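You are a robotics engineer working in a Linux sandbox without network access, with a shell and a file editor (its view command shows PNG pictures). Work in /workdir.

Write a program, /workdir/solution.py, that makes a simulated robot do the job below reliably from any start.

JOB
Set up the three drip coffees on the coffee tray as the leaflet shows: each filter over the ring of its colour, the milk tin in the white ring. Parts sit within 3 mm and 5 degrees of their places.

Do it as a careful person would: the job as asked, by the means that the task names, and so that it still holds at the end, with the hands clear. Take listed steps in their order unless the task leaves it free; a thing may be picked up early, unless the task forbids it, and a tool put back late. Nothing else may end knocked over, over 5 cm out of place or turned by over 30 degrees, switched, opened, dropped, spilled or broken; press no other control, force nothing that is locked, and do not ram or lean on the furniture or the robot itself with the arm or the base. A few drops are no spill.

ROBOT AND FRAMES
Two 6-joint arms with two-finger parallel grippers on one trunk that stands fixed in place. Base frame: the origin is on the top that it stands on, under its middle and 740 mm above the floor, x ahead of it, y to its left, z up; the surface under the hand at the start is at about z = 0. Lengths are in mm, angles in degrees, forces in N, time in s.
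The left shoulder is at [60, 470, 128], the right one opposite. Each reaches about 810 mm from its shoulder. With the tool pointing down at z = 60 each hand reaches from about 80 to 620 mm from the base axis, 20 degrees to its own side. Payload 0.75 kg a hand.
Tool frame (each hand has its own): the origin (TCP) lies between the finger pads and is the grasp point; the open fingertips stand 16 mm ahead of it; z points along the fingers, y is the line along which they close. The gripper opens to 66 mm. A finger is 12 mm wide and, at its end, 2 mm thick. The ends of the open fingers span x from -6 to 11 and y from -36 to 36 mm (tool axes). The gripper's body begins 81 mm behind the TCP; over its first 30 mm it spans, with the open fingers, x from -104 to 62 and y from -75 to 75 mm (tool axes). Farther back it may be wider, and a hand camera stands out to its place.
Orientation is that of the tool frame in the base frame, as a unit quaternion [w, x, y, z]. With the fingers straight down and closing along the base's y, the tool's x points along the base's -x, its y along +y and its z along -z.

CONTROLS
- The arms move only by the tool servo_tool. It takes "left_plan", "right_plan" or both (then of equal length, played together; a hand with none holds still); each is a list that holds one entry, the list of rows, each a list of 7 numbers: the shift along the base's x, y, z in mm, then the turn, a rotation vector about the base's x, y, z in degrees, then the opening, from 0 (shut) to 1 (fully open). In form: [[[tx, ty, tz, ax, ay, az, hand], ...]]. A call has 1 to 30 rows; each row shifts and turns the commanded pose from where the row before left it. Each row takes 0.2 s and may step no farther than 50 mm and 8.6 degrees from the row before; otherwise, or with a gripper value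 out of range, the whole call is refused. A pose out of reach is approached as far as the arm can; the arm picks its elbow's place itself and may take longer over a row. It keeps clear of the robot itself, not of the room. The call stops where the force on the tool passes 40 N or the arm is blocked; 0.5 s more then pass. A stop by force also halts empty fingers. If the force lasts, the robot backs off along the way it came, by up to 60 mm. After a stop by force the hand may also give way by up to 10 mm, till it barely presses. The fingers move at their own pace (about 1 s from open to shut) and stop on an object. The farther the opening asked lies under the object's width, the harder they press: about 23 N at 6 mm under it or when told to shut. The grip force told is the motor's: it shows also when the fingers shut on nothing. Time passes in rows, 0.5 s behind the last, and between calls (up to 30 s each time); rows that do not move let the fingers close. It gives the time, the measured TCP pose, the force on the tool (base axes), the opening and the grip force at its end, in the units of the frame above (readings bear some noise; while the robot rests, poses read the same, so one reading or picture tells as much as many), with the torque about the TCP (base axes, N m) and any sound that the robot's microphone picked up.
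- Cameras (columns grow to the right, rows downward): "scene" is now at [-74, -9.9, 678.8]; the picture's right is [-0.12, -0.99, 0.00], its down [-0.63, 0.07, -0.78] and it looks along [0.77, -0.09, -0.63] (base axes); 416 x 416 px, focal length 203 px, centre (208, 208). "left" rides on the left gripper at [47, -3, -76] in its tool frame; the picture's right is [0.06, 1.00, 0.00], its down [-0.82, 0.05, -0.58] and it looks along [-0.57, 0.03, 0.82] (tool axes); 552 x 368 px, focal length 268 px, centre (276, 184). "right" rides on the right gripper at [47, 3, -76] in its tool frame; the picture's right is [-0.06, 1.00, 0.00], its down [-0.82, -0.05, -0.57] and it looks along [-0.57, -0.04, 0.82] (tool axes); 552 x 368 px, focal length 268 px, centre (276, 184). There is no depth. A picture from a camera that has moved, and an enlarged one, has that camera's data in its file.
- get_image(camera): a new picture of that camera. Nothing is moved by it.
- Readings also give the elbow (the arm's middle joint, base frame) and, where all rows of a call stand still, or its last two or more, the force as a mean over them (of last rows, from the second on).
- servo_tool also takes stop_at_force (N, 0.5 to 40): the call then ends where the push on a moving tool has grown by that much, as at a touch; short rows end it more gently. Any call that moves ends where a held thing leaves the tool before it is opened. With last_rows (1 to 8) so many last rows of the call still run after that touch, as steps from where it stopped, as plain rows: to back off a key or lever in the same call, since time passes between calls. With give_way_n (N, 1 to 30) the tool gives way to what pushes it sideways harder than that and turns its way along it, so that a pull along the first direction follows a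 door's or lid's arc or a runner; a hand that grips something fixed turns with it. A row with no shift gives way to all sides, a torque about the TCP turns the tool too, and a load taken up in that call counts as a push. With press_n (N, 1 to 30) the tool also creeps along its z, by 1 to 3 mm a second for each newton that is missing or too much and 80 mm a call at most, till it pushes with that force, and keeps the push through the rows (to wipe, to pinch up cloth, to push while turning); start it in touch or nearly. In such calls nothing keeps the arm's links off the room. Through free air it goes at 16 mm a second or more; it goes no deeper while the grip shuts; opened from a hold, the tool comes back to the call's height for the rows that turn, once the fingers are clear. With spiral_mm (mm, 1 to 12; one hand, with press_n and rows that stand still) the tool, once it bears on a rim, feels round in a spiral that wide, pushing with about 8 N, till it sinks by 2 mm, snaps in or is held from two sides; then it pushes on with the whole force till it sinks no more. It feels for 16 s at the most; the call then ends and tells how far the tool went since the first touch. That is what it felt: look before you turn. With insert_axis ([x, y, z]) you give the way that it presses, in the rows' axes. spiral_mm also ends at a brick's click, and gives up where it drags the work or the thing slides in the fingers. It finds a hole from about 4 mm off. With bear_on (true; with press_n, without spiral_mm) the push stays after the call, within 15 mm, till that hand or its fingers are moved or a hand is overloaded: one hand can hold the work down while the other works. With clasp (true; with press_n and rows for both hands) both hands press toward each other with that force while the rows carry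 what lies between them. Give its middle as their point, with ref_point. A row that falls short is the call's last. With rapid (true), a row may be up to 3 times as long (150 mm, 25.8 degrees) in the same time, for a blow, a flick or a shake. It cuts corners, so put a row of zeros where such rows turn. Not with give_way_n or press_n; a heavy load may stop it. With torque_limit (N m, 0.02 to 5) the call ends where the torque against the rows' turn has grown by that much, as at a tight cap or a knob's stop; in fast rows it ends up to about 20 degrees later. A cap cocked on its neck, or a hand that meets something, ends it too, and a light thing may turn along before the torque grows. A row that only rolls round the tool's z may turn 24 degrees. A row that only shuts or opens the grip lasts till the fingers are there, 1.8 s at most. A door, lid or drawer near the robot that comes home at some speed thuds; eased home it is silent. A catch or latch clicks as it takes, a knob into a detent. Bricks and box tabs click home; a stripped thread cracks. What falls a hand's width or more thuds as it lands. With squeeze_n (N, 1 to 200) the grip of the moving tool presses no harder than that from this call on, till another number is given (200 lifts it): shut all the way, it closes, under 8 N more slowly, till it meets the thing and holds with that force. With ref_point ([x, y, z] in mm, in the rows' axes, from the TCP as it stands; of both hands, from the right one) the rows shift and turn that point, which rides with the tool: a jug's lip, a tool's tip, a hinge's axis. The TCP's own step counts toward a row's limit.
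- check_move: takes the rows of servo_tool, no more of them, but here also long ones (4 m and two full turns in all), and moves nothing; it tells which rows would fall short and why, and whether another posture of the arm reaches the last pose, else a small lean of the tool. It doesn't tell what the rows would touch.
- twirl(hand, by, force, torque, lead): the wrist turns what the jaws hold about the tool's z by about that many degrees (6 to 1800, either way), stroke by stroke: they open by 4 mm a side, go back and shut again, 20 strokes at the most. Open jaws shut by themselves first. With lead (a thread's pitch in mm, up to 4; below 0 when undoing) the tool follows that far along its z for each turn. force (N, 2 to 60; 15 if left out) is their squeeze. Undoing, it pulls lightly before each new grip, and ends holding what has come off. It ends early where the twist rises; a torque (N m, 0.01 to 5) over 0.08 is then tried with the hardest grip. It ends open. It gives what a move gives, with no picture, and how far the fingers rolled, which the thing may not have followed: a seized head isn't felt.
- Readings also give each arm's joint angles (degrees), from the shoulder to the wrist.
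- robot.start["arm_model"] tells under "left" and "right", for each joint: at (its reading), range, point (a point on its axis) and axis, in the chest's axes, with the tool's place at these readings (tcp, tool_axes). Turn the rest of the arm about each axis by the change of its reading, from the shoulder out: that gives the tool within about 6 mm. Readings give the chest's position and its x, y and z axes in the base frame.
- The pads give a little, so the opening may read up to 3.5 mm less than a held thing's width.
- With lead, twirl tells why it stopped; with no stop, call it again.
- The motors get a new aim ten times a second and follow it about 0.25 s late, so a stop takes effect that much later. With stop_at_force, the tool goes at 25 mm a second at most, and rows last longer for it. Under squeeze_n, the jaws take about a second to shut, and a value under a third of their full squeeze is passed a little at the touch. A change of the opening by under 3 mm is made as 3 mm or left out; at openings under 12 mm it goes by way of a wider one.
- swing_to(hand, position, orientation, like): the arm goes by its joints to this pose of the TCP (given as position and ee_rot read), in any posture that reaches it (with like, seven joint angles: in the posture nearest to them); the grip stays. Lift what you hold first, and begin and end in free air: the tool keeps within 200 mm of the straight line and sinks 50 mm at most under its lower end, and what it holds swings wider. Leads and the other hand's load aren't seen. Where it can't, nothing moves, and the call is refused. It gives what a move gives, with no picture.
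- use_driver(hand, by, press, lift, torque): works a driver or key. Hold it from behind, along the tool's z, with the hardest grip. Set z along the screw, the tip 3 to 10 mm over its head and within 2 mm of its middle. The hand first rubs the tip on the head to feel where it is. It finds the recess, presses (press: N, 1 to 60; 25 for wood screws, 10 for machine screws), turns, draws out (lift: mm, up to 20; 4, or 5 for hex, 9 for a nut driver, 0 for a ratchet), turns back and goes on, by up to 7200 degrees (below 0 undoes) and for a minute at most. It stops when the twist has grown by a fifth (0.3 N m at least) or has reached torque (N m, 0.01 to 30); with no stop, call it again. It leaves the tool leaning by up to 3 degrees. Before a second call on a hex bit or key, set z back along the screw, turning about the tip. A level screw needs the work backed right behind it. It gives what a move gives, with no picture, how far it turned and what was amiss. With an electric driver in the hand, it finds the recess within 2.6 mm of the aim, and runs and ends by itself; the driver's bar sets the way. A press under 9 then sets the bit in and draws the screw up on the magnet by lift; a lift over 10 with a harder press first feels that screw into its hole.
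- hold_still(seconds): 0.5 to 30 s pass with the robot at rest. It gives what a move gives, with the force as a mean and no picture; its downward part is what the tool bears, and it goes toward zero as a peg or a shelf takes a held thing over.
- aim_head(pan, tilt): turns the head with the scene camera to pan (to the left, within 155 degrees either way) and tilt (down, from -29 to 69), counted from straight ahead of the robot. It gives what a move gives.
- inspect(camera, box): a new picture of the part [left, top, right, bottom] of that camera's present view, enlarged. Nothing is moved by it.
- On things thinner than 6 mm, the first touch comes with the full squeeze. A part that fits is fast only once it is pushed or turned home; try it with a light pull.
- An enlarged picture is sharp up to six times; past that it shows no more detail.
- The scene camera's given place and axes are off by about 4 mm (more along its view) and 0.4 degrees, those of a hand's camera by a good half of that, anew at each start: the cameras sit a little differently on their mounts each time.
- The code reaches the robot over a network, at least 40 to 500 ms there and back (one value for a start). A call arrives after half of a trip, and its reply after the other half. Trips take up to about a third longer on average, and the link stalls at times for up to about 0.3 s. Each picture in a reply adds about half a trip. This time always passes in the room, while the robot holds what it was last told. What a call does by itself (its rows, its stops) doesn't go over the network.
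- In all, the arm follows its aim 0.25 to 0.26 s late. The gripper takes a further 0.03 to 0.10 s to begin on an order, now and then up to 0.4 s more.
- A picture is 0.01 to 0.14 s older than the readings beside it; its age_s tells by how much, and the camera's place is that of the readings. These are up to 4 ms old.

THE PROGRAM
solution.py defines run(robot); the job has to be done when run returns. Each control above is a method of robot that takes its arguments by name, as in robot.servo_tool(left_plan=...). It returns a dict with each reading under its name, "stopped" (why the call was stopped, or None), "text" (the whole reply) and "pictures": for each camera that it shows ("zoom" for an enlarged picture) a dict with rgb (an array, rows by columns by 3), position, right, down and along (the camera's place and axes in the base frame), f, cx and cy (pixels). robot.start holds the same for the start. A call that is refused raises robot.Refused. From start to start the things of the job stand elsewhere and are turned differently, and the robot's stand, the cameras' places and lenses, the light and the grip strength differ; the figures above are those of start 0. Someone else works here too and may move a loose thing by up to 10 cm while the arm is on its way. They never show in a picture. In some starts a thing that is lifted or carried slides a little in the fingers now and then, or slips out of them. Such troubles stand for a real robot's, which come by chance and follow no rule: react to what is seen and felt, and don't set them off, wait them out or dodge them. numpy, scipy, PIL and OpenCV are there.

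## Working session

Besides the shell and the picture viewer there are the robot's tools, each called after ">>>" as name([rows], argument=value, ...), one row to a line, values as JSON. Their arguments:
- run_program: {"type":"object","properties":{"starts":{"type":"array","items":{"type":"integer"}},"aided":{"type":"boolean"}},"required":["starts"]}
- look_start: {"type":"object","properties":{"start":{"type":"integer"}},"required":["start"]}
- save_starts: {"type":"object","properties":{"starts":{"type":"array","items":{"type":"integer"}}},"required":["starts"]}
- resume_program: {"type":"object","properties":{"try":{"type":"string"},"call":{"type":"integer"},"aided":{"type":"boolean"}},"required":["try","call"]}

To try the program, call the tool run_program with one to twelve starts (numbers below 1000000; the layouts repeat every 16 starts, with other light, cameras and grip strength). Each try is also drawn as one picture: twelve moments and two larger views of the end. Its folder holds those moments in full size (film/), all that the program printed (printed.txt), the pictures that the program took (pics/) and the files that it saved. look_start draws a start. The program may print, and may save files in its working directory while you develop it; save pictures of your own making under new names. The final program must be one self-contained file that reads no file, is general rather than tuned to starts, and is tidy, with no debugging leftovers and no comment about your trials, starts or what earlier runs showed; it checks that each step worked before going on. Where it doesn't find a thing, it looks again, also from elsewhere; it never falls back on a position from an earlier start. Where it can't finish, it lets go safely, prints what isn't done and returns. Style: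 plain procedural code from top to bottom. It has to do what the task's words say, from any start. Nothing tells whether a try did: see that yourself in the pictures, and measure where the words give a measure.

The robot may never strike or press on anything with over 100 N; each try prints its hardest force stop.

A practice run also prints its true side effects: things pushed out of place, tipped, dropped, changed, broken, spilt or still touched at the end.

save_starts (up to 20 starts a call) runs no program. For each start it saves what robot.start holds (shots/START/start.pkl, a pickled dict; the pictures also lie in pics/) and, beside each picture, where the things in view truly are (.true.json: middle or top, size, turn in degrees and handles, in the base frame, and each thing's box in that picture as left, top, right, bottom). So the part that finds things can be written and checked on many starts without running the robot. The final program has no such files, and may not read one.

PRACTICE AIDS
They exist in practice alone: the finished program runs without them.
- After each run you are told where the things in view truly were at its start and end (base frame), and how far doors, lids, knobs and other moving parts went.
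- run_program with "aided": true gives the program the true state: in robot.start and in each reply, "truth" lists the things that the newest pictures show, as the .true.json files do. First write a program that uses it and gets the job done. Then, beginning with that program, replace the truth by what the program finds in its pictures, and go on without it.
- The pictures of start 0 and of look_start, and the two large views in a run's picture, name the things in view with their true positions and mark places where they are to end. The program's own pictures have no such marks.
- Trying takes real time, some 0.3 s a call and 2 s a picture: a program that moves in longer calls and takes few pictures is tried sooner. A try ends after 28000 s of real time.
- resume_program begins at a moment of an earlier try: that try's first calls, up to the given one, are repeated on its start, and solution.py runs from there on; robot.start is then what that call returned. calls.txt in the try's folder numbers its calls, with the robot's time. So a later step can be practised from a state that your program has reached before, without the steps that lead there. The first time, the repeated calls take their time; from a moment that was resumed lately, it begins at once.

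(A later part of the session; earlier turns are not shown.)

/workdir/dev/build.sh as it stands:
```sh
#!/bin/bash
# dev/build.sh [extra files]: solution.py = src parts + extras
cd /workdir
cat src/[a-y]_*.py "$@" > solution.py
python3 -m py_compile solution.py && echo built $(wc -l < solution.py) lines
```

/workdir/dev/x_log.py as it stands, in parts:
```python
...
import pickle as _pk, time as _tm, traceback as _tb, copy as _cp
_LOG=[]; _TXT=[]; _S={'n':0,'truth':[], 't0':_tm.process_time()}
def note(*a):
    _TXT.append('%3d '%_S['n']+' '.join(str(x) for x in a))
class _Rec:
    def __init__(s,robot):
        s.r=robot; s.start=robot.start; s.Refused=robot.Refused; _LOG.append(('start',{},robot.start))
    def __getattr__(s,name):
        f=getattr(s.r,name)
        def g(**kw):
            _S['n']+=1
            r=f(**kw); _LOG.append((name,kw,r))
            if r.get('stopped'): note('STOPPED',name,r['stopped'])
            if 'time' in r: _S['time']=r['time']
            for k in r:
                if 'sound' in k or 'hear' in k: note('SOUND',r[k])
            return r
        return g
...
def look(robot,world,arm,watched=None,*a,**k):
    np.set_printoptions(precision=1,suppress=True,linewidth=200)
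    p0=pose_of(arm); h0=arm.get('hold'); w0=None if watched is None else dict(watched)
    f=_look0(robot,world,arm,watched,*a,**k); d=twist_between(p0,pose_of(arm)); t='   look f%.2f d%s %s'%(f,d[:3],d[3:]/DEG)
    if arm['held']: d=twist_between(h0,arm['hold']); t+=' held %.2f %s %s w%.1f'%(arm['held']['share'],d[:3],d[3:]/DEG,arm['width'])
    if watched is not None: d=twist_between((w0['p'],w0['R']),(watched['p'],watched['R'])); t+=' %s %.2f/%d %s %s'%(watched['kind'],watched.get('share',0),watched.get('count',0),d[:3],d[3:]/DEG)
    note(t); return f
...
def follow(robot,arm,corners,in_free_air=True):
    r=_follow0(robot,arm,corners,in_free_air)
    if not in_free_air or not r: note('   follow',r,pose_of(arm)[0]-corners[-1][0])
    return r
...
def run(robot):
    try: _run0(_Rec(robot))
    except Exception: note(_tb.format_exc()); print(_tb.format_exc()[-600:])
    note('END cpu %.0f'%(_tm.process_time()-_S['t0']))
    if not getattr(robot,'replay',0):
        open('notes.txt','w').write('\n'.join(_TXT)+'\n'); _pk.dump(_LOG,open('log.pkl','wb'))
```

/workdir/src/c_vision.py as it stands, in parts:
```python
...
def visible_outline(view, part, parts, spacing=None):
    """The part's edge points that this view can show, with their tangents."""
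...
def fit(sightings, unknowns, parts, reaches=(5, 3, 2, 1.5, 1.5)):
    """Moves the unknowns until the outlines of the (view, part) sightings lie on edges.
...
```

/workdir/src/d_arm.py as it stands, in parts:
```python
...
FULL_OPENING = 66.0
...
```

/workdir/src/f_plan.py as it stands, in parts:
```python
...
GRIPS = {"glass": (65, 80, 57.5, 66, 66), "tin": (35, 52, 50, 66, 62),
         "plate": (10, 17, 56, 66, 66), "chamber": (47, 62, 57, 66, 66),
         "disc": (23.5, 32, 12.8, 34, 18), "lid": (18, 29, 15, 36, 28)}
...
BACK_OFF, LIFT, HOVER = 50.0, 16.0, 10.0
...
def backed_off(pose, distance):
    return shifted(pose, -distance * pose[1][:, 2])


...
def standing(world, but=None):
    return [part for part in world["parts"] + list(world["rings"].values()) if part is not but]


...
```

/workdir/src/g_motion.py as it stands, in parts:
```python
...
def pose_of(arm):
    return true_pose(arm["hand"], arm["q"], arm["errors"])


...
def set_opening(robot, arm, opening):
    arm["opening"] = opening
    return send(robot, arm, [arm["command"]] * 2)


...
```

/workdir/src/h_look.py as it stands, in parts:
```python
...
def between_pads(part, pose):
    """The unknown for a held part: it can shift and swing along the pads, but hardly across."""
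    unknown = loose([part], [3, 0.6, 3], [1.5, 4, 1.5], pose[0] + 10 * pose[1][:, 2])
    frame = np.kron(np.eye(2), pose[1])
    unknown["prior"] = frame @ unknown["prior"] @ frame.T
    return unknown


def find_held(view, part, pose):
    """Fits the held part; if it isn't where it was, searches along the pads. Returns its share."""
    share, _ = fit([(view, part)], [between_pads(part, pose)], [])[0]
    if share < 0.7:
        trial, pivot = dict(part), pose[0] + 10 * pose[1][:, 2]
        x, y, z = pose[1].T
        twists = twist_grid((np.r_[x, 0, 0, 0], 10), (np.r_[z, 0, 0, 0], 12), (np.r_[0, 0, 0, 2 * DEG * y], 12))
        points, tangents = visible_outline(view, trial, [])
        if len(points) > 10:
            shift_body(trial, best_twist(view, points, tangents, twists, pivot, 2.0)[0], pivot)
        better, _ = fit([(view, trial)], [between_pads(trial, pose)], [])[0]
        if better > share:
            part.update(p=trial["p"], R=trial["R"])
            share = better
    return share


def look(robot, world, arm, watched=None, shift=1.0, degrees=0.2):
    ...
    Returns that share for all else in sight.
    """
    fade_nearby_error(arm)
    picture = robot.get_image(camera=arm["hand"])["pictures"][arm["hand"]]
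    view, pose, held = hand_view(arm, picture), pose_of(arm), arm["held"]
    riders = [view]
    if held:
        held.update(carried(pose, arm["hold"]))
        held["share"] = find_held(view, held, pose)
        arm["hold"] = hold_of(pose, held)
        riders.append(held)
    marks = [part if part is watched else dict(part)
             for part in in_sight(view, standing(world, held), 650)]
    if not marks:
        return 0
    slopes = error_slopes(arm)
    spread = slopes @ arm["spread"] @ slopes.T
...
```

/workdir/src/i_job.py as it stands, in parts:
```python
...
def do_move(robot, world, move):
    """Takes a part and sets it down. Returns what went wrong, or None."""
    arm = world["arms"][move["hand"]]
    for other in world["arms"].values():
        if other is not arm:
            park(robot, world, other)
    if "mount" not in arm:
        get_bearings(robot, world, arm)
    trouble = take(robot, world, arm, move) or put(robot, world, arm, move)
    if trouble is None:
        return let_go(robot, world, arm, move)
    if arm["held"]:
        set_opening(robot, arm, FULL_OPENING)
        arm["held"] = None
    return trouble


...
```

```bash
cd /workdir; python3 - <<'EOF'
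s=open('dev/x_log.py').read()
s=s.replace("r=f(**kw); _LOG.append((name,kw,r))","r=f(**kw); _LOG.append((name,kw,_strip(r)))").replace("('start',{},robot.start)","('start',{},_strip(robot.start))")
s=s.replace("class _Rec:","def _strip(r): return dict(r,pictures={k:{a:b for a,b in p.items() if a!='rgb'} for k,p in r.get('pictures',{}).items()})\nclass _Rec:")
open('dev/x_log.py','w').write(s)
EOF
cat > dev/sheet.py <<'EOF'
# dev/sheet.py RUN from to [cols] : contact sheet of hand pictures
import sys,glob,cv2,numpy as np,os
run=sys.argv[1]; a,b=int(sys.argv[2]),int(sys.argv[3]); cols=int(sys.argv[4]) if len(sys.argv)>4 else 5
ims=[]; w=1650//cols if cols>3 else 552; h=w*2//3
for f in sorted(glob.glob(f'/workdir/runs/{run}/pics/*.png')):
    n=os.path.basename(f); k=int(n.split('_')[0])
    if a<=k<=b and ('left' in n or 'right' in n):
        im=cv2.resize(cv2.imread(f),(w,h),interpolation=cv2.INTER_AREA); cv2.putText(im,n[:-4],(4,h-6),0,.5,(0,255,255),1); ims.append(im)
ims+=[ims[0]*0]*(-len(ims)%cols)
cv2.imwrite('/workdir/viz/a.png',np.vstack([np.hstack(ims[i:i+cols]) for i in range(0,len(ims),cols)]))
EOF
ls runs/012_start5/pics/*.png | xargs -n1 basename | tr '\n' ' ' | sed 's/.png//g; s/_left/L/g; s/_right/R/g; s/_zoom/z/g'; python3 dev/sheet.py 012_start5 165 345
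```

```text
000L 000R 000_scene 006_scene 007z 008z 009z 010z 011z 012z 013z 014z 017L 018L 021L 024L 030L 036L 043L 047L 053R 054R 057R 059R 066R 070R 073R 077R 082L 091L 095L 098L 101L 106R 113R 118R 121R 125R 130L 135L 140L 143L 146L 151R 157R 160R 166R 169R 171R 177R 180R 183R 186R 189R 195L 200L 203L 208L 211L 216R 221R 224R 230R 232R 234R 238R 240R 248R 252R 256R 259R 261R 267R 272R 279R 282R 287L 292L 297L 304L 307L 312R 317R 320R 333R 336R 341L 349L 352L 356L 358L 360L 365_scene 366z 367z 368z 369z 370z 371z 372z 373z 376R 384R 388R 392R 395R 398_scene 399z 400z 401z 402z 403z 404z 405z 406z 409L 412_scene 413z 414z 415z 416z 417z 418z 419z 420z 423L 426_scene 427z 428z 429z 430z 431z 432z 433z 434z 
```

View /workdir/viz/a.png

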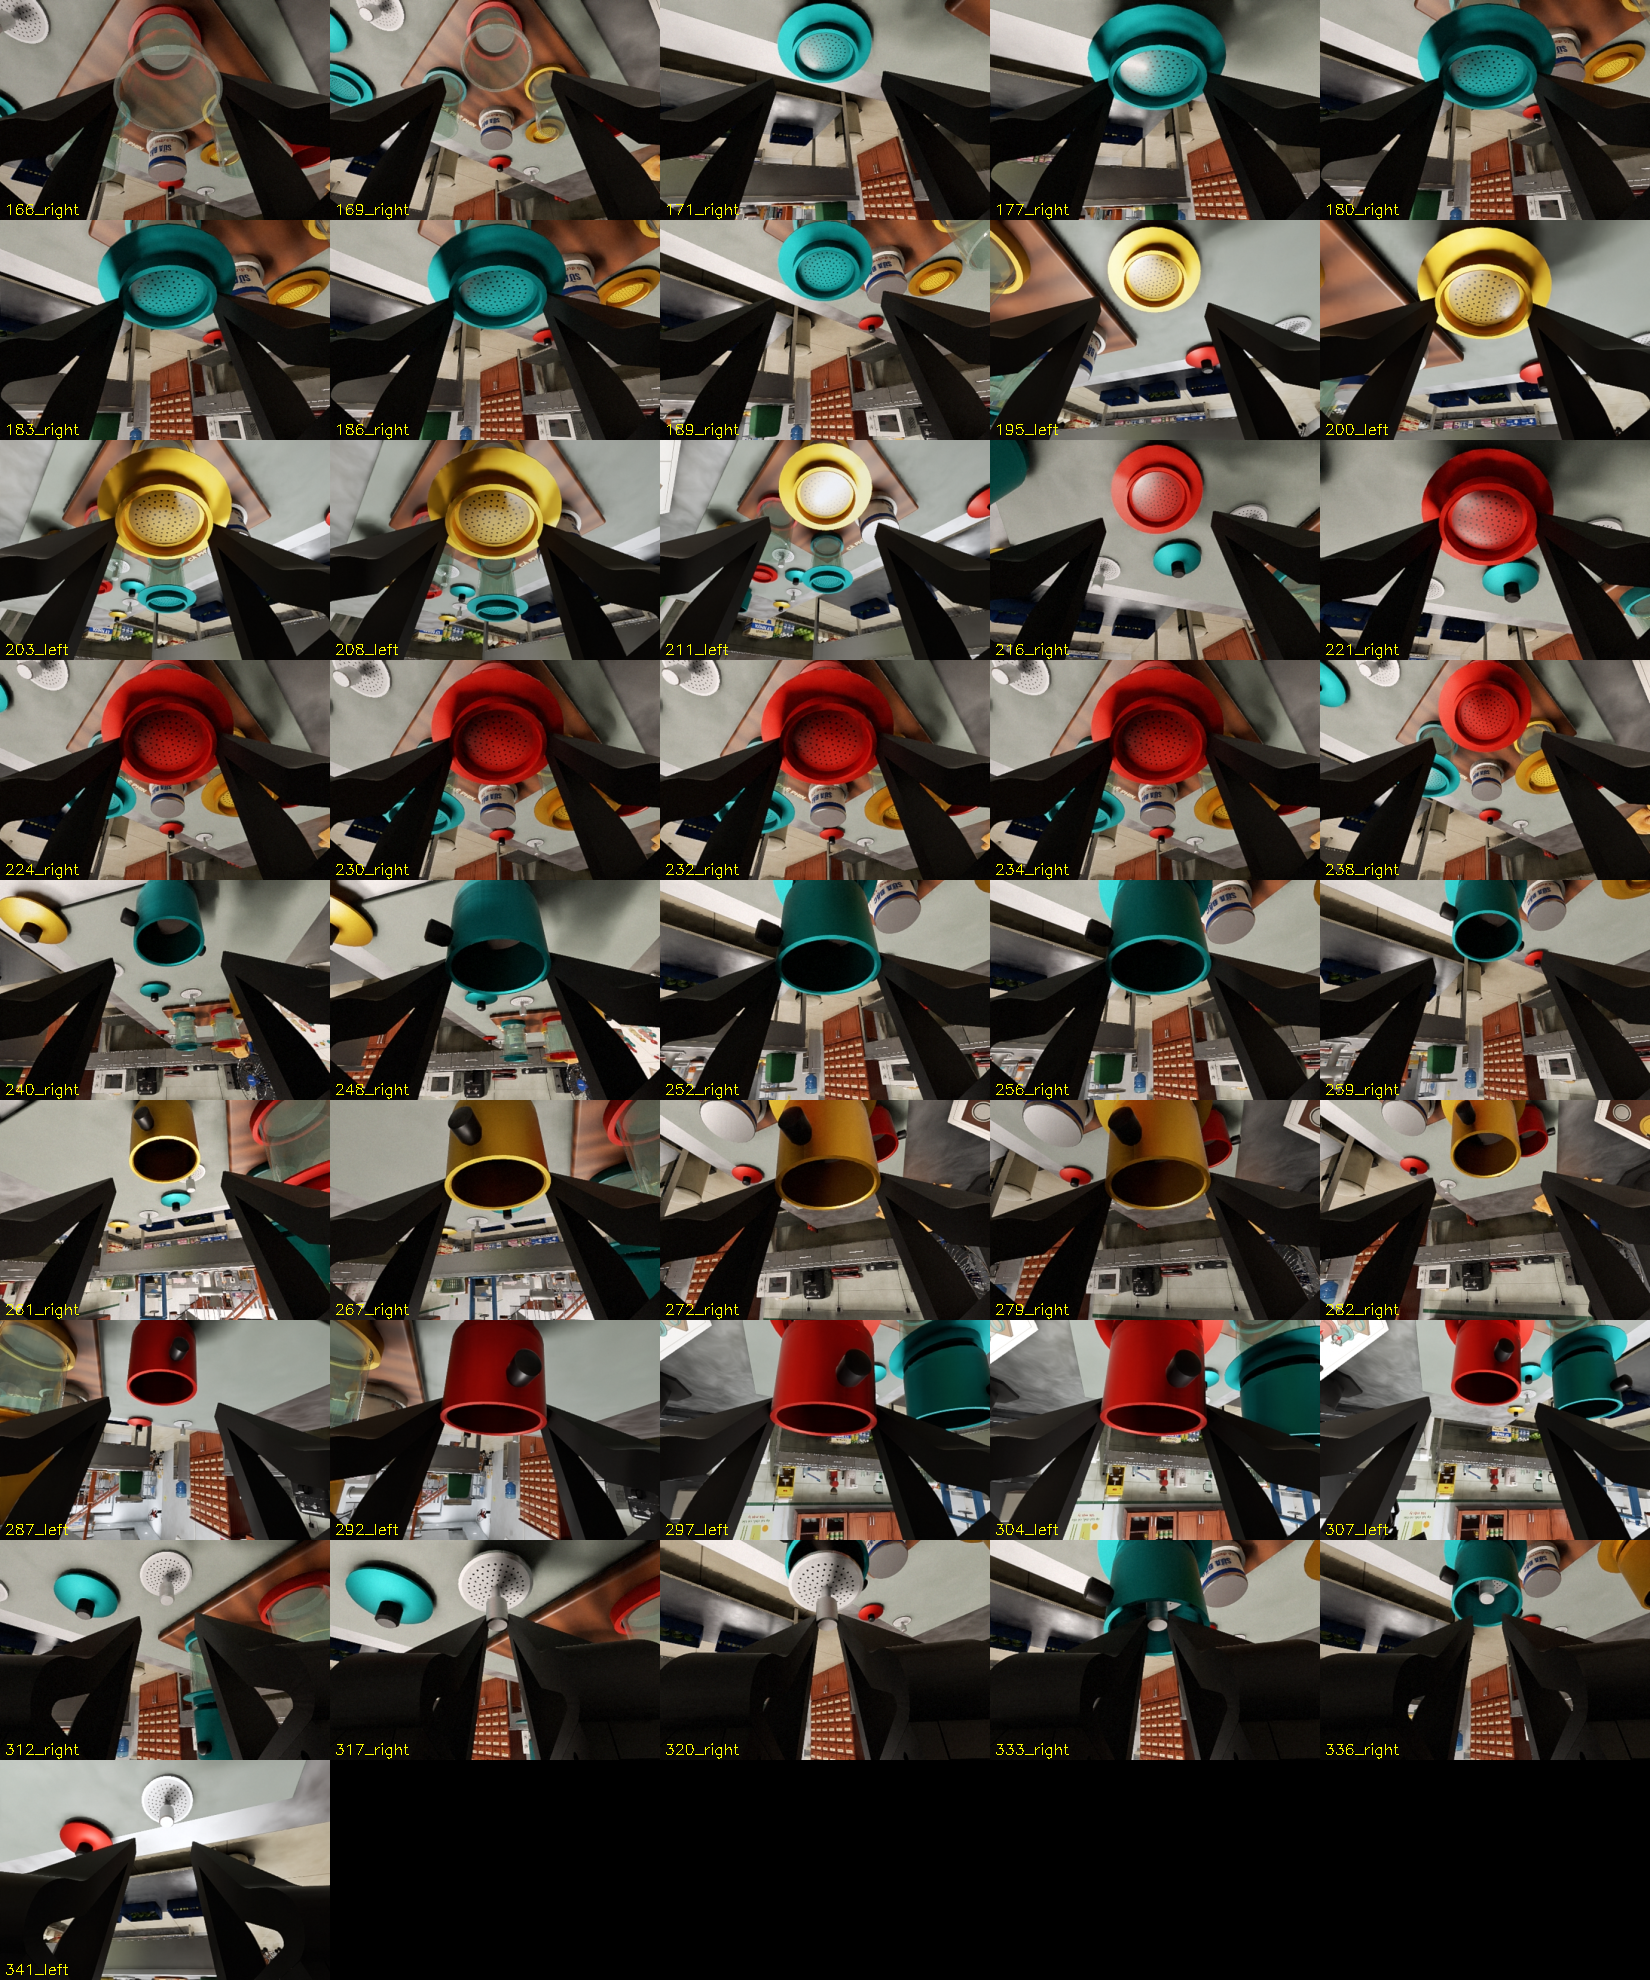

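```bash
cd /workdir; python3 - <<'EOF'
s=open('src/h_look.py').read()
s=s.replace('def find_held(view, part, pose):','def find_held(view, part, pose, others):')
s=s.replace("fit([(view, part)], [between_pads(part, pose)], [])[0]","fit([(view, part)], [between_pads(part, pose)], others)[0]")
s=s.replace("visible_outline(view, trial, [])","visible_outline(view, trial, others)").replace("[between_pads(trial, pose)], [])","[between_pads(trial, pose)], others)")
s=s.replace('find_held(view, held, pose)','find_held(view, held, pose, standing(world, held))')
s=s.replace("        if better > share:","        if better > share + 0.1:")
open('src/h_look.py','w').write(s)
s=open('src/i_job.py').read()
s=s.replace('''    if arm["held"]:
        set_opening(robot, arm, FULL_OPENING)
        arm["held"] = None
''','''    if arm["held"]:
        set_opening(robot, arm, GRIPS[arm["held"]["kind"]][4])
        arm["held"] = None
        follow(robot, arm, [backed_off(pose_of(arm), BACK_OFF)])
''')
open('src/i_job.py','w').write(s)
s=open('dev/x_log.py').read()
s=s.replace("    p0=pose_of(arm); h0","    _SNAP[_S['n']+1]=_cp.deepcopy(({k:v for k,v in world.items() if k!='head'},arm,watched,a))\n    p0=pose_of(arm); h0")
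s=s.replace("_LOG=[];","_LOG=[]; _SNAP={};").replace("_pk.dump(_LOG,open('log.pkl','wb'))","_pk.dump((_LOG,_SNAP,{k:v for k,v in _S.get('world',{}).get('head',{}).items() if k in('p','R','f','centre')}),open('log.pkl','wb'))")
open('dev/x_log.py','w').write(s)
EOF
dev/build.sh dev/x_log.py
```

```text
built 1784 lines
```

>>> run_program(starts=[0,1,2,4,8,9,11,13], aided=true)

```text
start 0: the program ran to its end; ended at 979 s after 493 calls; force stops 0; side effects: none; picture: runs/013_start0/film.png
truly, at the start (base frame, mm): coffee tray middle [482.0, -20.0, 21.0], turned 90.0 degrees; small drip glass middle [408.0, -449.0, 44.0], turned -159.0 degrees; red drip plate middle [502.0, -277.0, 17.0], turned 90.0 degrees; red filter chamber middle [397.0, 139.0, 39.0], turned 180.0 degrees; coffee press disc middle [653.0, -69.0, 24.0], turned -146.0 degrees; red filter lid middle [590.0, 188.0, 23.0], turned 76.0 degrees; small drip glass middle [375.0, -281.0, 48.0], turned 84.0 degrees; gold drip plate middle [502.0, 139.0, 17.0], turned 90.0 degrees; gold filter chamber middle [397.0, -179.0, 39.0], turned 180.0 degrees; coffee press disc middle [607.0, -277.0, 24.0], turned 90.0 degrees; gold filter lid middle [649.0, -352.0, 23.0], turned 163.0 degrees; small drip glass middle [489.0, 252.0, 48.0], turned -20.0 degrees; teal drip plate middle [607.0, -179.0, 17.0], turned 90.0 degrees; teal filter chamber middle [494.0, -417.0, 39.0], turned 95.0 degrees; coffee press disc middle [682.0, 233.0, 20.0], turned -5.0 degrees; teal filter lid middle [588.0, 324.0, 23.0], turned 67.0 degrees
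truly, at the end (base frame, mm): coffee tray middle [482.0, -20.0, 21.0], turned 90.0 degrees; small drip glass middle [534.0, -73.0, 62.0], turned -125.0 degrees; red drip plate middle [430.0, -71.0, 105.0], turned 112.0 degrees; red filter chamber middle [430.0, -71.0, 135.0], turned 90.0 degrees; red filter lid middle [430.0, -72.0, 175.0], turned 48.0 degrees; small drip glass middle [431.0, -72.0, 62.0], turned 100.0 degrees; gold drip plate middle [431.0, 32.0, 105.0], turned 65.0 degrees; gold filter chamber middle [430.0, 32.0, 135.0], turned -90.0 degrees; gold filter lid middle [431.0, 32.0, 175.0], turned -155.0 degrees; small drip glass middle [431.0, 32.0, 62.0], turned -42.0 degrees; teal drip plate middle [535.0, -74.0, 105.0], turned 101.0 degrees; teal filter chamber middle [535.0, -73.0, 135.0], turned 89.0 degrees; teal filter lid middle [534.0, -74.0, 175.0], turned 26.0 degrees; orange t-shirt middle [313.0, 508.0, 32.0], its own corners (two of the hem, then the upper outer ends) [[317.0, 429.0, 1.0], [309.0, 501.0, 1.0], [411.0, 557.0, 1.0], [236.0, 453.0, 1.0]], the middle of its top edge [336.0, 592.0, 5.0], 20% lying open
the part didn't get to its place

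start 1: the program ran to its end; ended at 1107 s after 498 calls; force stops 0; side effects: none; picture: runs/013_start1/film.png
truly, at the start (base frame, mm): coffee tray middle [482.0, -120.0, 21.0], turned 90.0 degrees; small drip glass middle [407.0, -514.0, 48.0], turned -143.0 degrees; red drip plate middle [505.0, -387.0, 17.0], turned -174.0 degrees; red filter chamber middle [397.0, 39.0, 39.0], turned 180.0 degrees; coffee press disc middle [532.0, -284.0, 24.0], turned -9.0 degrees; red filter lid middle [669.0, -38.0, 21.0], turned 145.0 degrees; small drip glass middle [355.0, -391.0, 48.0], turned -126.0 degrees; gold drip plate middle [502.0, 39.0, 17.0], turned 90.0 degrees; gold filter chamber middle [401.0, -299.0, 39.0], turned -6.0 degrees; coffee press disc middle [628.0, -412.0, 24.0], turned -177.0 degrees; gold filter lid middle [613.0, -547.0, 15.0], turned 148.0 degrees; small drip glass middle [604.0, 231.0, 48.0], turned -70.0 degrees; teal drip plate middle [667.0, -211.0, 15.0], turned 45.0 degrees; teal filter chamber middle [502.0, -475.0, 39.0], turned 180.0 degrees; coffee press disc middle [319.0, 170.0, 20.0], turned 58.0 degrees; teal filter lid middle [593.0, 135.0, 23.0], turned 179.0 degrees
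truly, at the end (base frame, mm): coffee tray middle [482.0, -120.0, 21.0], turned 90.0 degrees; small drip glass middle [534.0, -173.0, 62.0], turned -103.0 degrees; red drip plate middle [432.0, -174.0, 105.0], turned 165.0 degrees; red filter chamber middle [432.0, -173.0, 135.0], turned 90.0 degrees; coffee press disc middle [432.0, -172.0, 142.0], turned -4.0 degrees; red filter lid middle [433.0, -172.0, 175.0], turned 134.0 degrees; small drip glass middle [431.0, -173.0, 62.0], turned -102.0 degrees; gold drip plate middle [431.0, -68.0, 105.0], turned 79.0 degrees; gold filter chamber middle [430.0, -67.0, 135.0], turned 91.0 degrees; coffee press disc middle [535.0, -172.0, 142.0], turned -150.0 degrees; gold filter lid middle [430.0, -68.0, 175.0], turned -157.0 degrees; small drip glass middle [431.0, -68.0, 62.0], turned -102.0 degrees; teal drip plate middle [535.0, -172.0, 105.0], turned 52.0 degrees; teal filter chamber middle [535.0, -173.0, 135.0], turned -90.0 degrees; teal filter lid middle [535.0, -172.0, 175.0], turned 113.0 degrees; small milk tin middle [535.0, -69.0, 48.0], turned -96.0 degrees

start 2: the program ran to its end; ended at 680 s after 375 calls; force stops 0; side effects: none; picture: runs/013_start2/film.png
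truly, at the start (base frame, mm): coffee tray middle [482.0, -20.0, 21.0], turned 90.0 degrees; small drip glass middle [376.0, -445.0, 40.0], turned 10.0 degrees; red drip plate middle [502.0, -277.0, 17.0], turned 90.0 degrees; red filter chamber middle [391.0, 130.0, 39.0], turned 2.0 degrees; coffee press disc middle [483.0, -183.0, 24.0], turned 155.0 degrees; red filter lid middle [670.0, -22.0, 21.0], turned 14.0 degrees; small drip glass middle [390.0, -322.0, 48.0], turned 105.0 degrees; gold drip plate middle [502.0, 139.0, 17.0], turned 90.0 degrees; gold filter chamber middle [397.0, -179.0, 39.0], turned 180.0 degrees; coffee press disc middle [617.0, -308.0, 24.0], turned -168.0 degrees; small drip glass middle [364.0, 251.0, 48.0], turned -65.0 degrees; teal drip plate middle [635.0, -201.0, 17.0], turned 119.0 degrees; teal filter chamber middle [513.0, -440.0, 35.0], turned 72.0 degrees; coffee press disc middle [578.0, 293.0, 24.0], turned -59.0 degrees; teal filter lid middle [502.0, 237.0, 23.0], turned 90.0 degrees; small milk tin middle [677.0, 253.0, 31.0], turned -128.0 degrees
truly, at the end (base frame, mm): coffee tray middle [482.0, -20.0, 21.0], turned 90.0 degrees; small drip glass middle [534.0, -72.0, 62.0], turned 46.0 degrees; red drip plate middle [429.0, -71.0, 105.0], turned 113.0 degrees; red filter chamber middle [429.0, -72.0, 135.0], turned -90.0 degrees; coffee press disc middle [483.0, -183.0, 24.0], turned 155.0 degrees; red filter lid middle [555.0, -172.0, 23.0], turned 31.0 degrees; small drip glass middle [430.0, -72.0, 62.0], turned 129.0 degrees; gold drip plate middle [431.0, 32.0, 105.0], turned 65.0 degrees; gold filter chamber middle [431.0, 33.0, 135.0], turned -90.0 degrees; coffee press disc middle [617.0, -308.0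, 24.0], turned -168.0 degrees; gold filter lid middle [622.0, -447.0, 15.0], turned -81.0 degrees; small drip glass middle [430.0, 31.0, 62.0], turned -86.0 degrees; teal drip plate middle [534.0, -72.0, 105.0], turned 133.0 degrees; teal filter chamber middle [532.0, -73.0, 135.0], turned 90.0 degrees; coffee press disc middle [578.0, 293.0, 24.0], turned -59.0 degrees; teal filter lid middle [555.0, -368.0, 23.0], turned -16.0 degrees
the part isn't where it was
the hand was stopped
no move was found
no move was found

start 4: the program ran to its end; ended at 865 s after 424 calls; force stops 0; side effects: none; picture: runs/013_start4/film.png
truly, at the start (base frame, mm): coffee tray middle [482.0, -70.0, 21.0], turned 90.0 degrees; small drip glass middle [403.0, -458.0, 48.0], turned 119.0 degrees; red drip plate middle [502.0, -327.0, 17.0], turned 90.0 degrees; red filter chamber middle [397.0, 89.0, 39.0], turned 180.0 degrees; coffee press disc middle [486.0, -236.0, 24.0], turned -82.0 degrees; red filter lid middle [658.0, 106.0, 23.0], turned -149.0 degrees; small drip glass middle [361.0, -358.0, 48.0], turned 120.0 degrees; gold drip plate middle [502.0, 89.0, 17.0], turned 90.0 degrees; gold filter chamber middle [397.0, -229.0, 39.0], turned 180.0 degrees; coffee press disc middle [607.0, -327.0, 24.0], turned 90.0 degrees; gold filter lid middle [645.0, -486.0, 19.0], turned -9.0 degrees; small drip glass middle [346.0, 192.0, 48.0], turned 60.0 degrees; teal drip plate middle [667.0, -202.0, 15.0], turned -26.0 degrees; teal filter chamber middle [518.0, -483.0, 36.0], turned -115.0 degrees; coffee press disc middle [672.0, 222.0, 22.0], turned 165.0 degrees; teal filter lid middle [502.0, 187.0, 23.0], turned 90.0 degrees
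truly, at the end (base frame, mm): coffee tray middle [482.0, -70.0, 21.0], turned 90.0 degrees; small drip glass middle [534.0, -123.0, 62.0], turned 154.0 degrees; red drip plate middle [429.0, -123.0, 105.0], turned 116.0 degrees; red filter chamber middle [428.0, -122.0, 135.0], turned -90.0 degrees; red filter lid middle [429.0, -122.0, 175.0], turned -176.0 degrees; small drip glass middle [430.0, -122.0, 62.0], turned 143.0 degrees; gold drip plate middle [430.0, -19.0, 105.0], turned 54.0 degrees; gold filter chamber middle [430.0, -18.0, 135.0], turned -90.0 degrees; gold filter lid middle [429.0, -18.0, 175.0], turned 44.0 degrees; small drip glass middle [431.0, -18.0, 62.0], turned 51.0 degrees; teal drip plate middle [536.0, -124.0, 105.0], turned -11.0 degrees; teal filter chamber middle [536.0, -124.0, 135.0], turned -90.0 degrees; teal filter lid middle [536.0, -124.0, 175.0], turned 63.0 degrees; orange t-shirt middle [313.0, 458.0, 32.0], its own corners (two of the hem, then the upper outer ends) [[317.0, 379.0, 1.0], [309.0, 451.0, 1.0], [411.0, 507.0, 1.0], [236.0, 403.0, 1.0]], the middle of its top edge [336.0, 542.0, 5.0], 20% lying open

start 8: the program ran to its end; ended at 422 s after 236 calls; force stops 0; side effects: none; picture: runs/013_start8/film.png
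truly, at the start (base frame, mm): coffee tray middle [482.0, -20.0, 21.0], turned 90.0 degrees; small drip glass middle [380.0, -435.0, 45.0], turned -63.0 degrees; red drip plate middle [502.0, -277.0, 17.0], turned 90.0 degrees; red filter chamber middle [397.0, 139.0, 39.0], turned 180.0 degrees; coffee press disc middle [536.0, -166.0, 24.0], turned 173.0 degrees; red filter lid middle [661.0, -23.0, 23.0], turned 41.0 degrees; small drip glass middle [401.0, -321.0, 48.0], turned -81.0 degrees; gold drip plate middle [502.0, 139.0, 17.0], turned 90.0 degrees; gold filter chamber middle [397.0, -179.0, 39.0], turned 180.0 degrees; coffee press disc middle [607.0, -277.0, 24.0], turned 90.0 degrees; gold filter lid middle [617.0, -415.0, 23.0], turned 132.0 degrees; small drip glass middle [549.0, 373.0, 48.0], turned -161.0 degrees; teal drip plate middle [671.0, -159.0, 14.0], turned -152.0 degrees; teal filter chamber middle [492.0, -450.0, 31.0], turned -93.0 degrees; coffee press disc middle [655.0, 300.0, 24.0], turned 138.0 degrees; teal filter lid middle [502.0, 237.0, 23.0], turned 90.0 degrees
truly, at the end (base frame, mm): coffee tray middle [482.0, -20.0, 21.0], turned 90.0 degrees; small drip glass middle [535.0, -72.0, 62.0], turned -32.0 degrees; red drip plate middle [502.0, -277.0, 17.0], turned 90.0 degrees; red filter chamber middle [397.0, 139.0, 39.0], turned -180.0 degrees; coffee press disc middle [536.0, -166.0, 24.0], turned 173.0 degrees; red filter lid middle [591.0, -207.0, 23.0], turned 54.0 degrees; small drip glass middle [430.0, -71.0, 62.0], turned -54.0 degrees; gold drip plate middle [502.0, 139.0, 17.0], turned 90.0 degrees; gold filter chamber middle [397.0, -179.0, 39.0], turned -180.0 degrees; coffee press disc middle [607.0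, -277.0, 24.0], turned 90.0 degrees; gold filter lid middle [617.0, -415.0, 23.0], turned 132.0 degrees; small drip glass middle [431.0, 32.0, 62.0], turned 160.0 degrees; teal drip plate middle [671.0, -159.0, 14.0], turned -152.0 degrees; teal filter chamber middle [492.0, -450.0, 31.0], turned -93.0 degrees; coffee press disc middle [655.0, 300.0, 24.0], turned 138.0 degrees; teal filter lid middle [537.0, -369.0, 23.0], turned 34.0 degrees
the part doesn't sit right
no move was found
no move was found
no move was found

start 9: the program ran to its end; ended at 1008 s after 539 calls; force stops 0; side effects: none; picture: runs/013_start9/film.png
truly, at the start (base frame, mm): coffee tray middle [482.0, -20.0, 21.0], turned 90.0 degrees; small drip glass middle [368.0, -454.0, 40.0], turned 47.0 degrees; red drip plate middle [482.0, -293.0, 17.0], turned 9.0 degrees; red filter chamber middle [400.0, 201.0, 39.0], turned 49.0 degrees; coffee press disc middle [680.0, -86.0, 20.0], turned 65.0 degrees; red filter lid middle [672.0, 66.0, 20.0], turned 70.0 degrees; small drip glass middle [387.0, -336.0, 48.0], turned 0.0 degrees; gold drip plate middle [502.0, 139.0, 17.0], turned 90.0 degrees; gold filter chamber middle [397.0, -179.0, 39.0], turned 180.0 degrees; coffee press disc middle [607.0, -277.0, 24.0], turned 90.0 degrees; gold filter lid middle [607.0, -375.0, 23.0], turned 90.0 degrees; small drip glass middle [558.0, 365.0, 48.0], turned -20.0 degrees; teal drip plate middle [607.0, -179.0, 17.0], turned 90.0 degrees; teal filter chamber middle [485.0, -416.0, 39.0], turned -169.0 degrees; coffee press disc middle [607.0, 237.0, 24.0], turned 90.0 degrees; teal filter lid middle [529.0, 250.0, 23.0], turned 148.0 degrees
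truly, at the end (base frame, mm): coffee tray middle [482.0, -20.0, 21.0], turned 90.0 degrees; small drip glass middle [534.0, -72.0, 62.0], turned 84.0 degrees; red drip plate middle [430.0, -72.0, 105.0], turned 33.0 degrees; red filter chamber middle [431.0, -73.0, 135.0], turned 90.0 degrees; red filter lid middle [430.0, -73.0, 175.0], turned 47.0 degrees; small drip glass middle [431.0, -72.0, 62.0], turned 30.0 degrees; gold drip plate middle [430.0, 30.0, 105.0], turned 79.0 degrees; gold filter chamber middle [431.0, 29.0, 135.0], turned -94.0 degrees; gold filter lid middle [431.0, 30.0, 175.0], turned 145.0 degrees; small drip glass middle [430.0, 32.0, 62.0], turned -60.0 degrees; teal drip plate middle [535.0, -72.0, 105.0], turned 102.0 degrees; teal filter chamber middle [535.0, -72.0, 135.0], turned -90.0 degrees; teal filter lid middle [535.0, -72.0, 175.0], turned 70.0 degrees; orange t-shirt middle [313.0, 508.0, 32.0], its own corners (two of the hem, then the upper outer ends) [[317.0, 429.0, 1.0], [309.0, 501.0, 1.0], [411.0, 557.0, 1.0], [236.0, 453.0, 1.0]], the middle of its top edge [336.0, 592.0, 5.0], 20% lying open
the part doesn't sit right

start 11: the program ran to its end; ended at 1033 s after 515 calls; force stops 0; side effects: none; picture: runs/013_start11/film.png
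truly, at the start (base frame, mm): coffee tray middle [490.0, -24.0, 21.0], turned 90.0 degrees; small drip glass middle [384.0, -413.0, 48.0], turned 6.0 degrees; red drip plate middle [529.0, -289.0, 17.0], turned -77.0 degrees; red filter chamber middle [406.0, 135.0, 39.0], turned 180.0 degrees; coffee press disc middle [485.0, 138.0, 24.0], turned 88.0 degrees; red filter lid middle [608.0, 150.0, 23.0], turned -76.0 degrees; small drip glass middle [403.0, -281.0, 48.0], turned 90.0 degrees; gold drip plate middle [663.0, -21.0, 17.0], turned -149.0 degrees; gold filter chamber middle [404.0, -183.0, 39.0], turned 180.0 degrees; coffee press disc middle [613.0, -282.0, 24.0], turned 90.0 degrees; gold filter lid middle [612.0, -380.0, 23.0], turned 90.0 degrees; small drip glass middle [364.0, 242.0, 48.0], turned -52.0 degrees; teal drip plate middle [614.0, -184.0, 17.0], turned 90.0 degrees; teal filter chamber middle [517.0, -412.0, 39.0], turned 171.0 degrees; coffee press disc middle [559.0, 369.0, 24.0], turned 165.0 degrees; teal filter lid middle [597.0, 257.0, 23.0], turned -154.0 degrees
truly, at the end (base frame, mm): coffee tray middle [490.0, -24.0, 21.0], turned 90.0 degrees; small drip glass middle [542.0, -77.0, 62.0], turned 35.0 degrees; red drip plate middle [439.0, -75.0, 105.0], turned -52.0 degrees; red filter chamber middle [439.0, -76.0, 135.0], turned 90.0 degrees; red filter lid middle [438.0, -76.0, 175.0], turned -102.0 degrees; small drip glass middle [438.0, -75.0, 62.0], turned 107.0 degrees; gold drip plate middle [438.0, 27.0, 105.0], turned -79.0 degrees; gold filter chamber middle [439.0, 28.0, 135.0], turned -91.0 degrees; gold filter lid middle [440.0, 29.0, 175.0], turned 133.0 degrees; small drip glass middle [439.0, 27.0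, 62.0], turned -65.0 degrees; teal drip plate middle [542.0, -78.0, 105.0], turned 99.0 degrees; teal filter chamber middle [542.0, -77.0, 135.0], turned -90.0 degrees; teal filter lid middle [542.0, -76.0, 175.0], turned 172.0 degrees; orange t-shirt middle [313.0, 508.0, 32.0], its own corners (two of the hem, then the upper outer ends) [[317.0, 429.0, 1.0], [309.0, 501.0, 1.0], [411.0, 557.0, 1.0], [236.0, 453.0, 1.0]], the middle of its top edge [336.0, 592.0, 5.0], 20% lying open; coffee leaflet middle [201.0, -89.0, 133.0], turned 82.0 degrees

start 13: the program ran to its end; ended at 207 s after 113 calls; force stops 0; side effects: none; picture: runs/013_start13/film.png
truly, at the start (base frame, mm): coffee tray middle [482.0, -70.0, 21.0], turned 90.0 degrees; small drip glass middle [390.0, -495.0, 44.0], turned 121.0 degrees; red drip plate middle [502.0, -327.0, 17.0], turned 90.0 degrees; red filter chamber middle [397.0, 89.0, 39.0], turned 180.0 degrees; coffee press disc middle [502.0, -229.0, 24.0], turned 90.0 degrees; red filter lid middle [672.0, 108.0, 20.0], turned 158.0 degrees; small drip glass middle [412.0, -371.0, 48.0], turned 163.0 degrees; gold drip plate middle [668.0, -38.0, 15.0], turned -159.0 degrees; gold filter chamber middle [371.0, -247.0, 39.0], turned 26.0 degrees; coffee press disc middle [609.0, -352.0, 24.0], turned -178.0 degrees; gold filter lid middle [647.0, -442.0, 23.0], turned 26.0 degrees; small drip glass middle [606.0, 282.0, 48.0], turned 122.0 degrees; teal drip plate middle [671.0, -205.0, 14.0], turned -174.0 degrees; teal filter chamber middle [491.0, -482.0, 37.0], turned 172.0 degrees; coffee press disc middle [558.0, 178.0, 24.0], turned -38.0 degrees; teal filter lid middle [415.0, 198.0, 23.0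], turned -179.0 degrees
truly, at the end (base frame, mm): coffee tray middle [482.0, -70.0, 21.0], turned 90.0 degrees; small drip glass middle [390.0, -495.0, 44.0], turned 121.0 degrees; red drip plate middle [502.0, -327.0, 17.0], turned 90.0 degrees; red filter chamber middle [482.0, -72.0, 53.0], turned -91.0 degrees; coffee press disc middle [502.0, -229.0, 24.0], turned 90.0 degrees; red filter lid middle [672.0, 108.0, 20.0], turned 158.0 degrees; small drip glass middle [412.0, -371.0, 48.0], turned 163.0 degrees; gold drip plate middle [668.0, -38.0, 15.0], turned -159.0 degrees; gold filter chamber middle [371.0, -247.0, 39.0], turned 26.0 degrees; coffee press disc middle [609.0, -352.0, 24.0], turned -178.0 degrees; gold filter lid middle [647.0, -442.0, 23.0], turned 26.0 degrees; small drip glass middle [606.0, 282.0, 48.0], turned 122.0 degrees; teal drip plate middle [671.0, -205.0, 14.0], turned -174.0 degrees; teal filter chamber middle [491.0, -482.0, 37.0], turned 172.0 degrees; coffee press disc middle [558.0, 178.0, 24.0], turned -38.0 degrees; teal filter lid middle [415.0, 198.0, 23.0], turned -179.0 degrees
the part isn't where it was
the part isn't where it was
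the part isn't where it was
the part isn't where it was
```

```bash
cd /workdir
for s in 0 1 2 4 8 9 11 13; do echo "== $s"; grep -E -B5 'TROUBLE' runs/013_start$s/notes.txt | cut -c1-175 | head -24; grep -E 'RESURVEY|STOPPED|SOUND|END' runs/013_start$s/notes.txt | cut -c1-220 | head -6; done
```

```text
== 0
== 1
== 2
== 4
== 8
== 9
== 11
== 13grep: runs/013_start0/notes.txt: No such file or directory
grep: runs/013_start0/notes.txt: No such file or directory
grep: runs/013_start1/notes.txt: No such file or directory
grep: runs/013_start1/notes.txt: No such file or directory
grep: runs/013_start2/notes.txt: No such file or directory
grep: runs/013_start2/notes.txt: No such file or directory
grep: runs/013_start4/notes.txt: No such file or directory
grep: runs/013_start4/notes.txt: No such file or directory
grep: runs/013_start8/notes.txt: No such file or directory
grep: runs/013_start8/notes.txt: No such file or directory
grep: runs/013_start9/notes.txt: No such file or directory
grep: runs/013_start9/notes.txt: No such file or directory
grep: runs/013_start11/notes.txt: No such file or directory
grep: runs/013_start11/notes.txt: No such file or directory
grep: runs/013_start13/notes.txt: No such file or directory
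grep: runs/013_start13/notes.txt: No such file or directory
```

```bash
cd /workdir; sed -n '1,40p' runs/013_start1/notes.txt | cut -c1-170; grep -n -A14 'MOVE.*disc' runs/013_start1/notes.txt | head -18 | cut -c1-170
```

```text
sed: can't read runs/013_start1/notes.txt: No such file or directory
grep: runs/013_start1/notes.txt: No such file or directory
```

```bash
cd /workdir; ls; ls runs; for d in runs/013*; do echo $d; ls $d; ls $d/pics | wc -l; done
```

```text
__pycache__
dev
pics
runs
shots
solution.py
src
src_v0
start0
viz
002_start1
003_start0
004_start0
004_start1
005_start0
006_start0
007_start0
007_start1
007_start10
007_start13
007_start2
007_start4
007_start7
007_start8
008_start11
008_start12
008_start14
008_start15
008_start3
008_start5
008_start6
008_start9
009_start12
010_start12
011_start12
012_start5
013_start0
013_start1
013_start11
013_start13
013_start2
013_start4
013_start8
013_start9
runs/013_start0
calls.txt
film
film.png
pics
printed.txt
solution.py
276
runs/013_start1
calls.txt
film
film.png
pics
printed.txt
solution.py
268
runs/013_start11
calls.txt
film
film.png
pics
printed.txt
solution.py
282
runs/013_start13
calls.txt
film
film.png
pics
printed.txt
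solution.py
146
runs/013_start2
calls.txt
film
film.png
pics
printed.txt
solution.py
260
runs/013_start4
calls.txt
film
film.png
pics
printed.txt
solution.py
226
runs/013_start8
calls.txt
film
film.png
pics
printed.txt
solution.py
206
runs/013_start9
calls.txt
film
film.png
pics
printed.txt
solution.py
288
```

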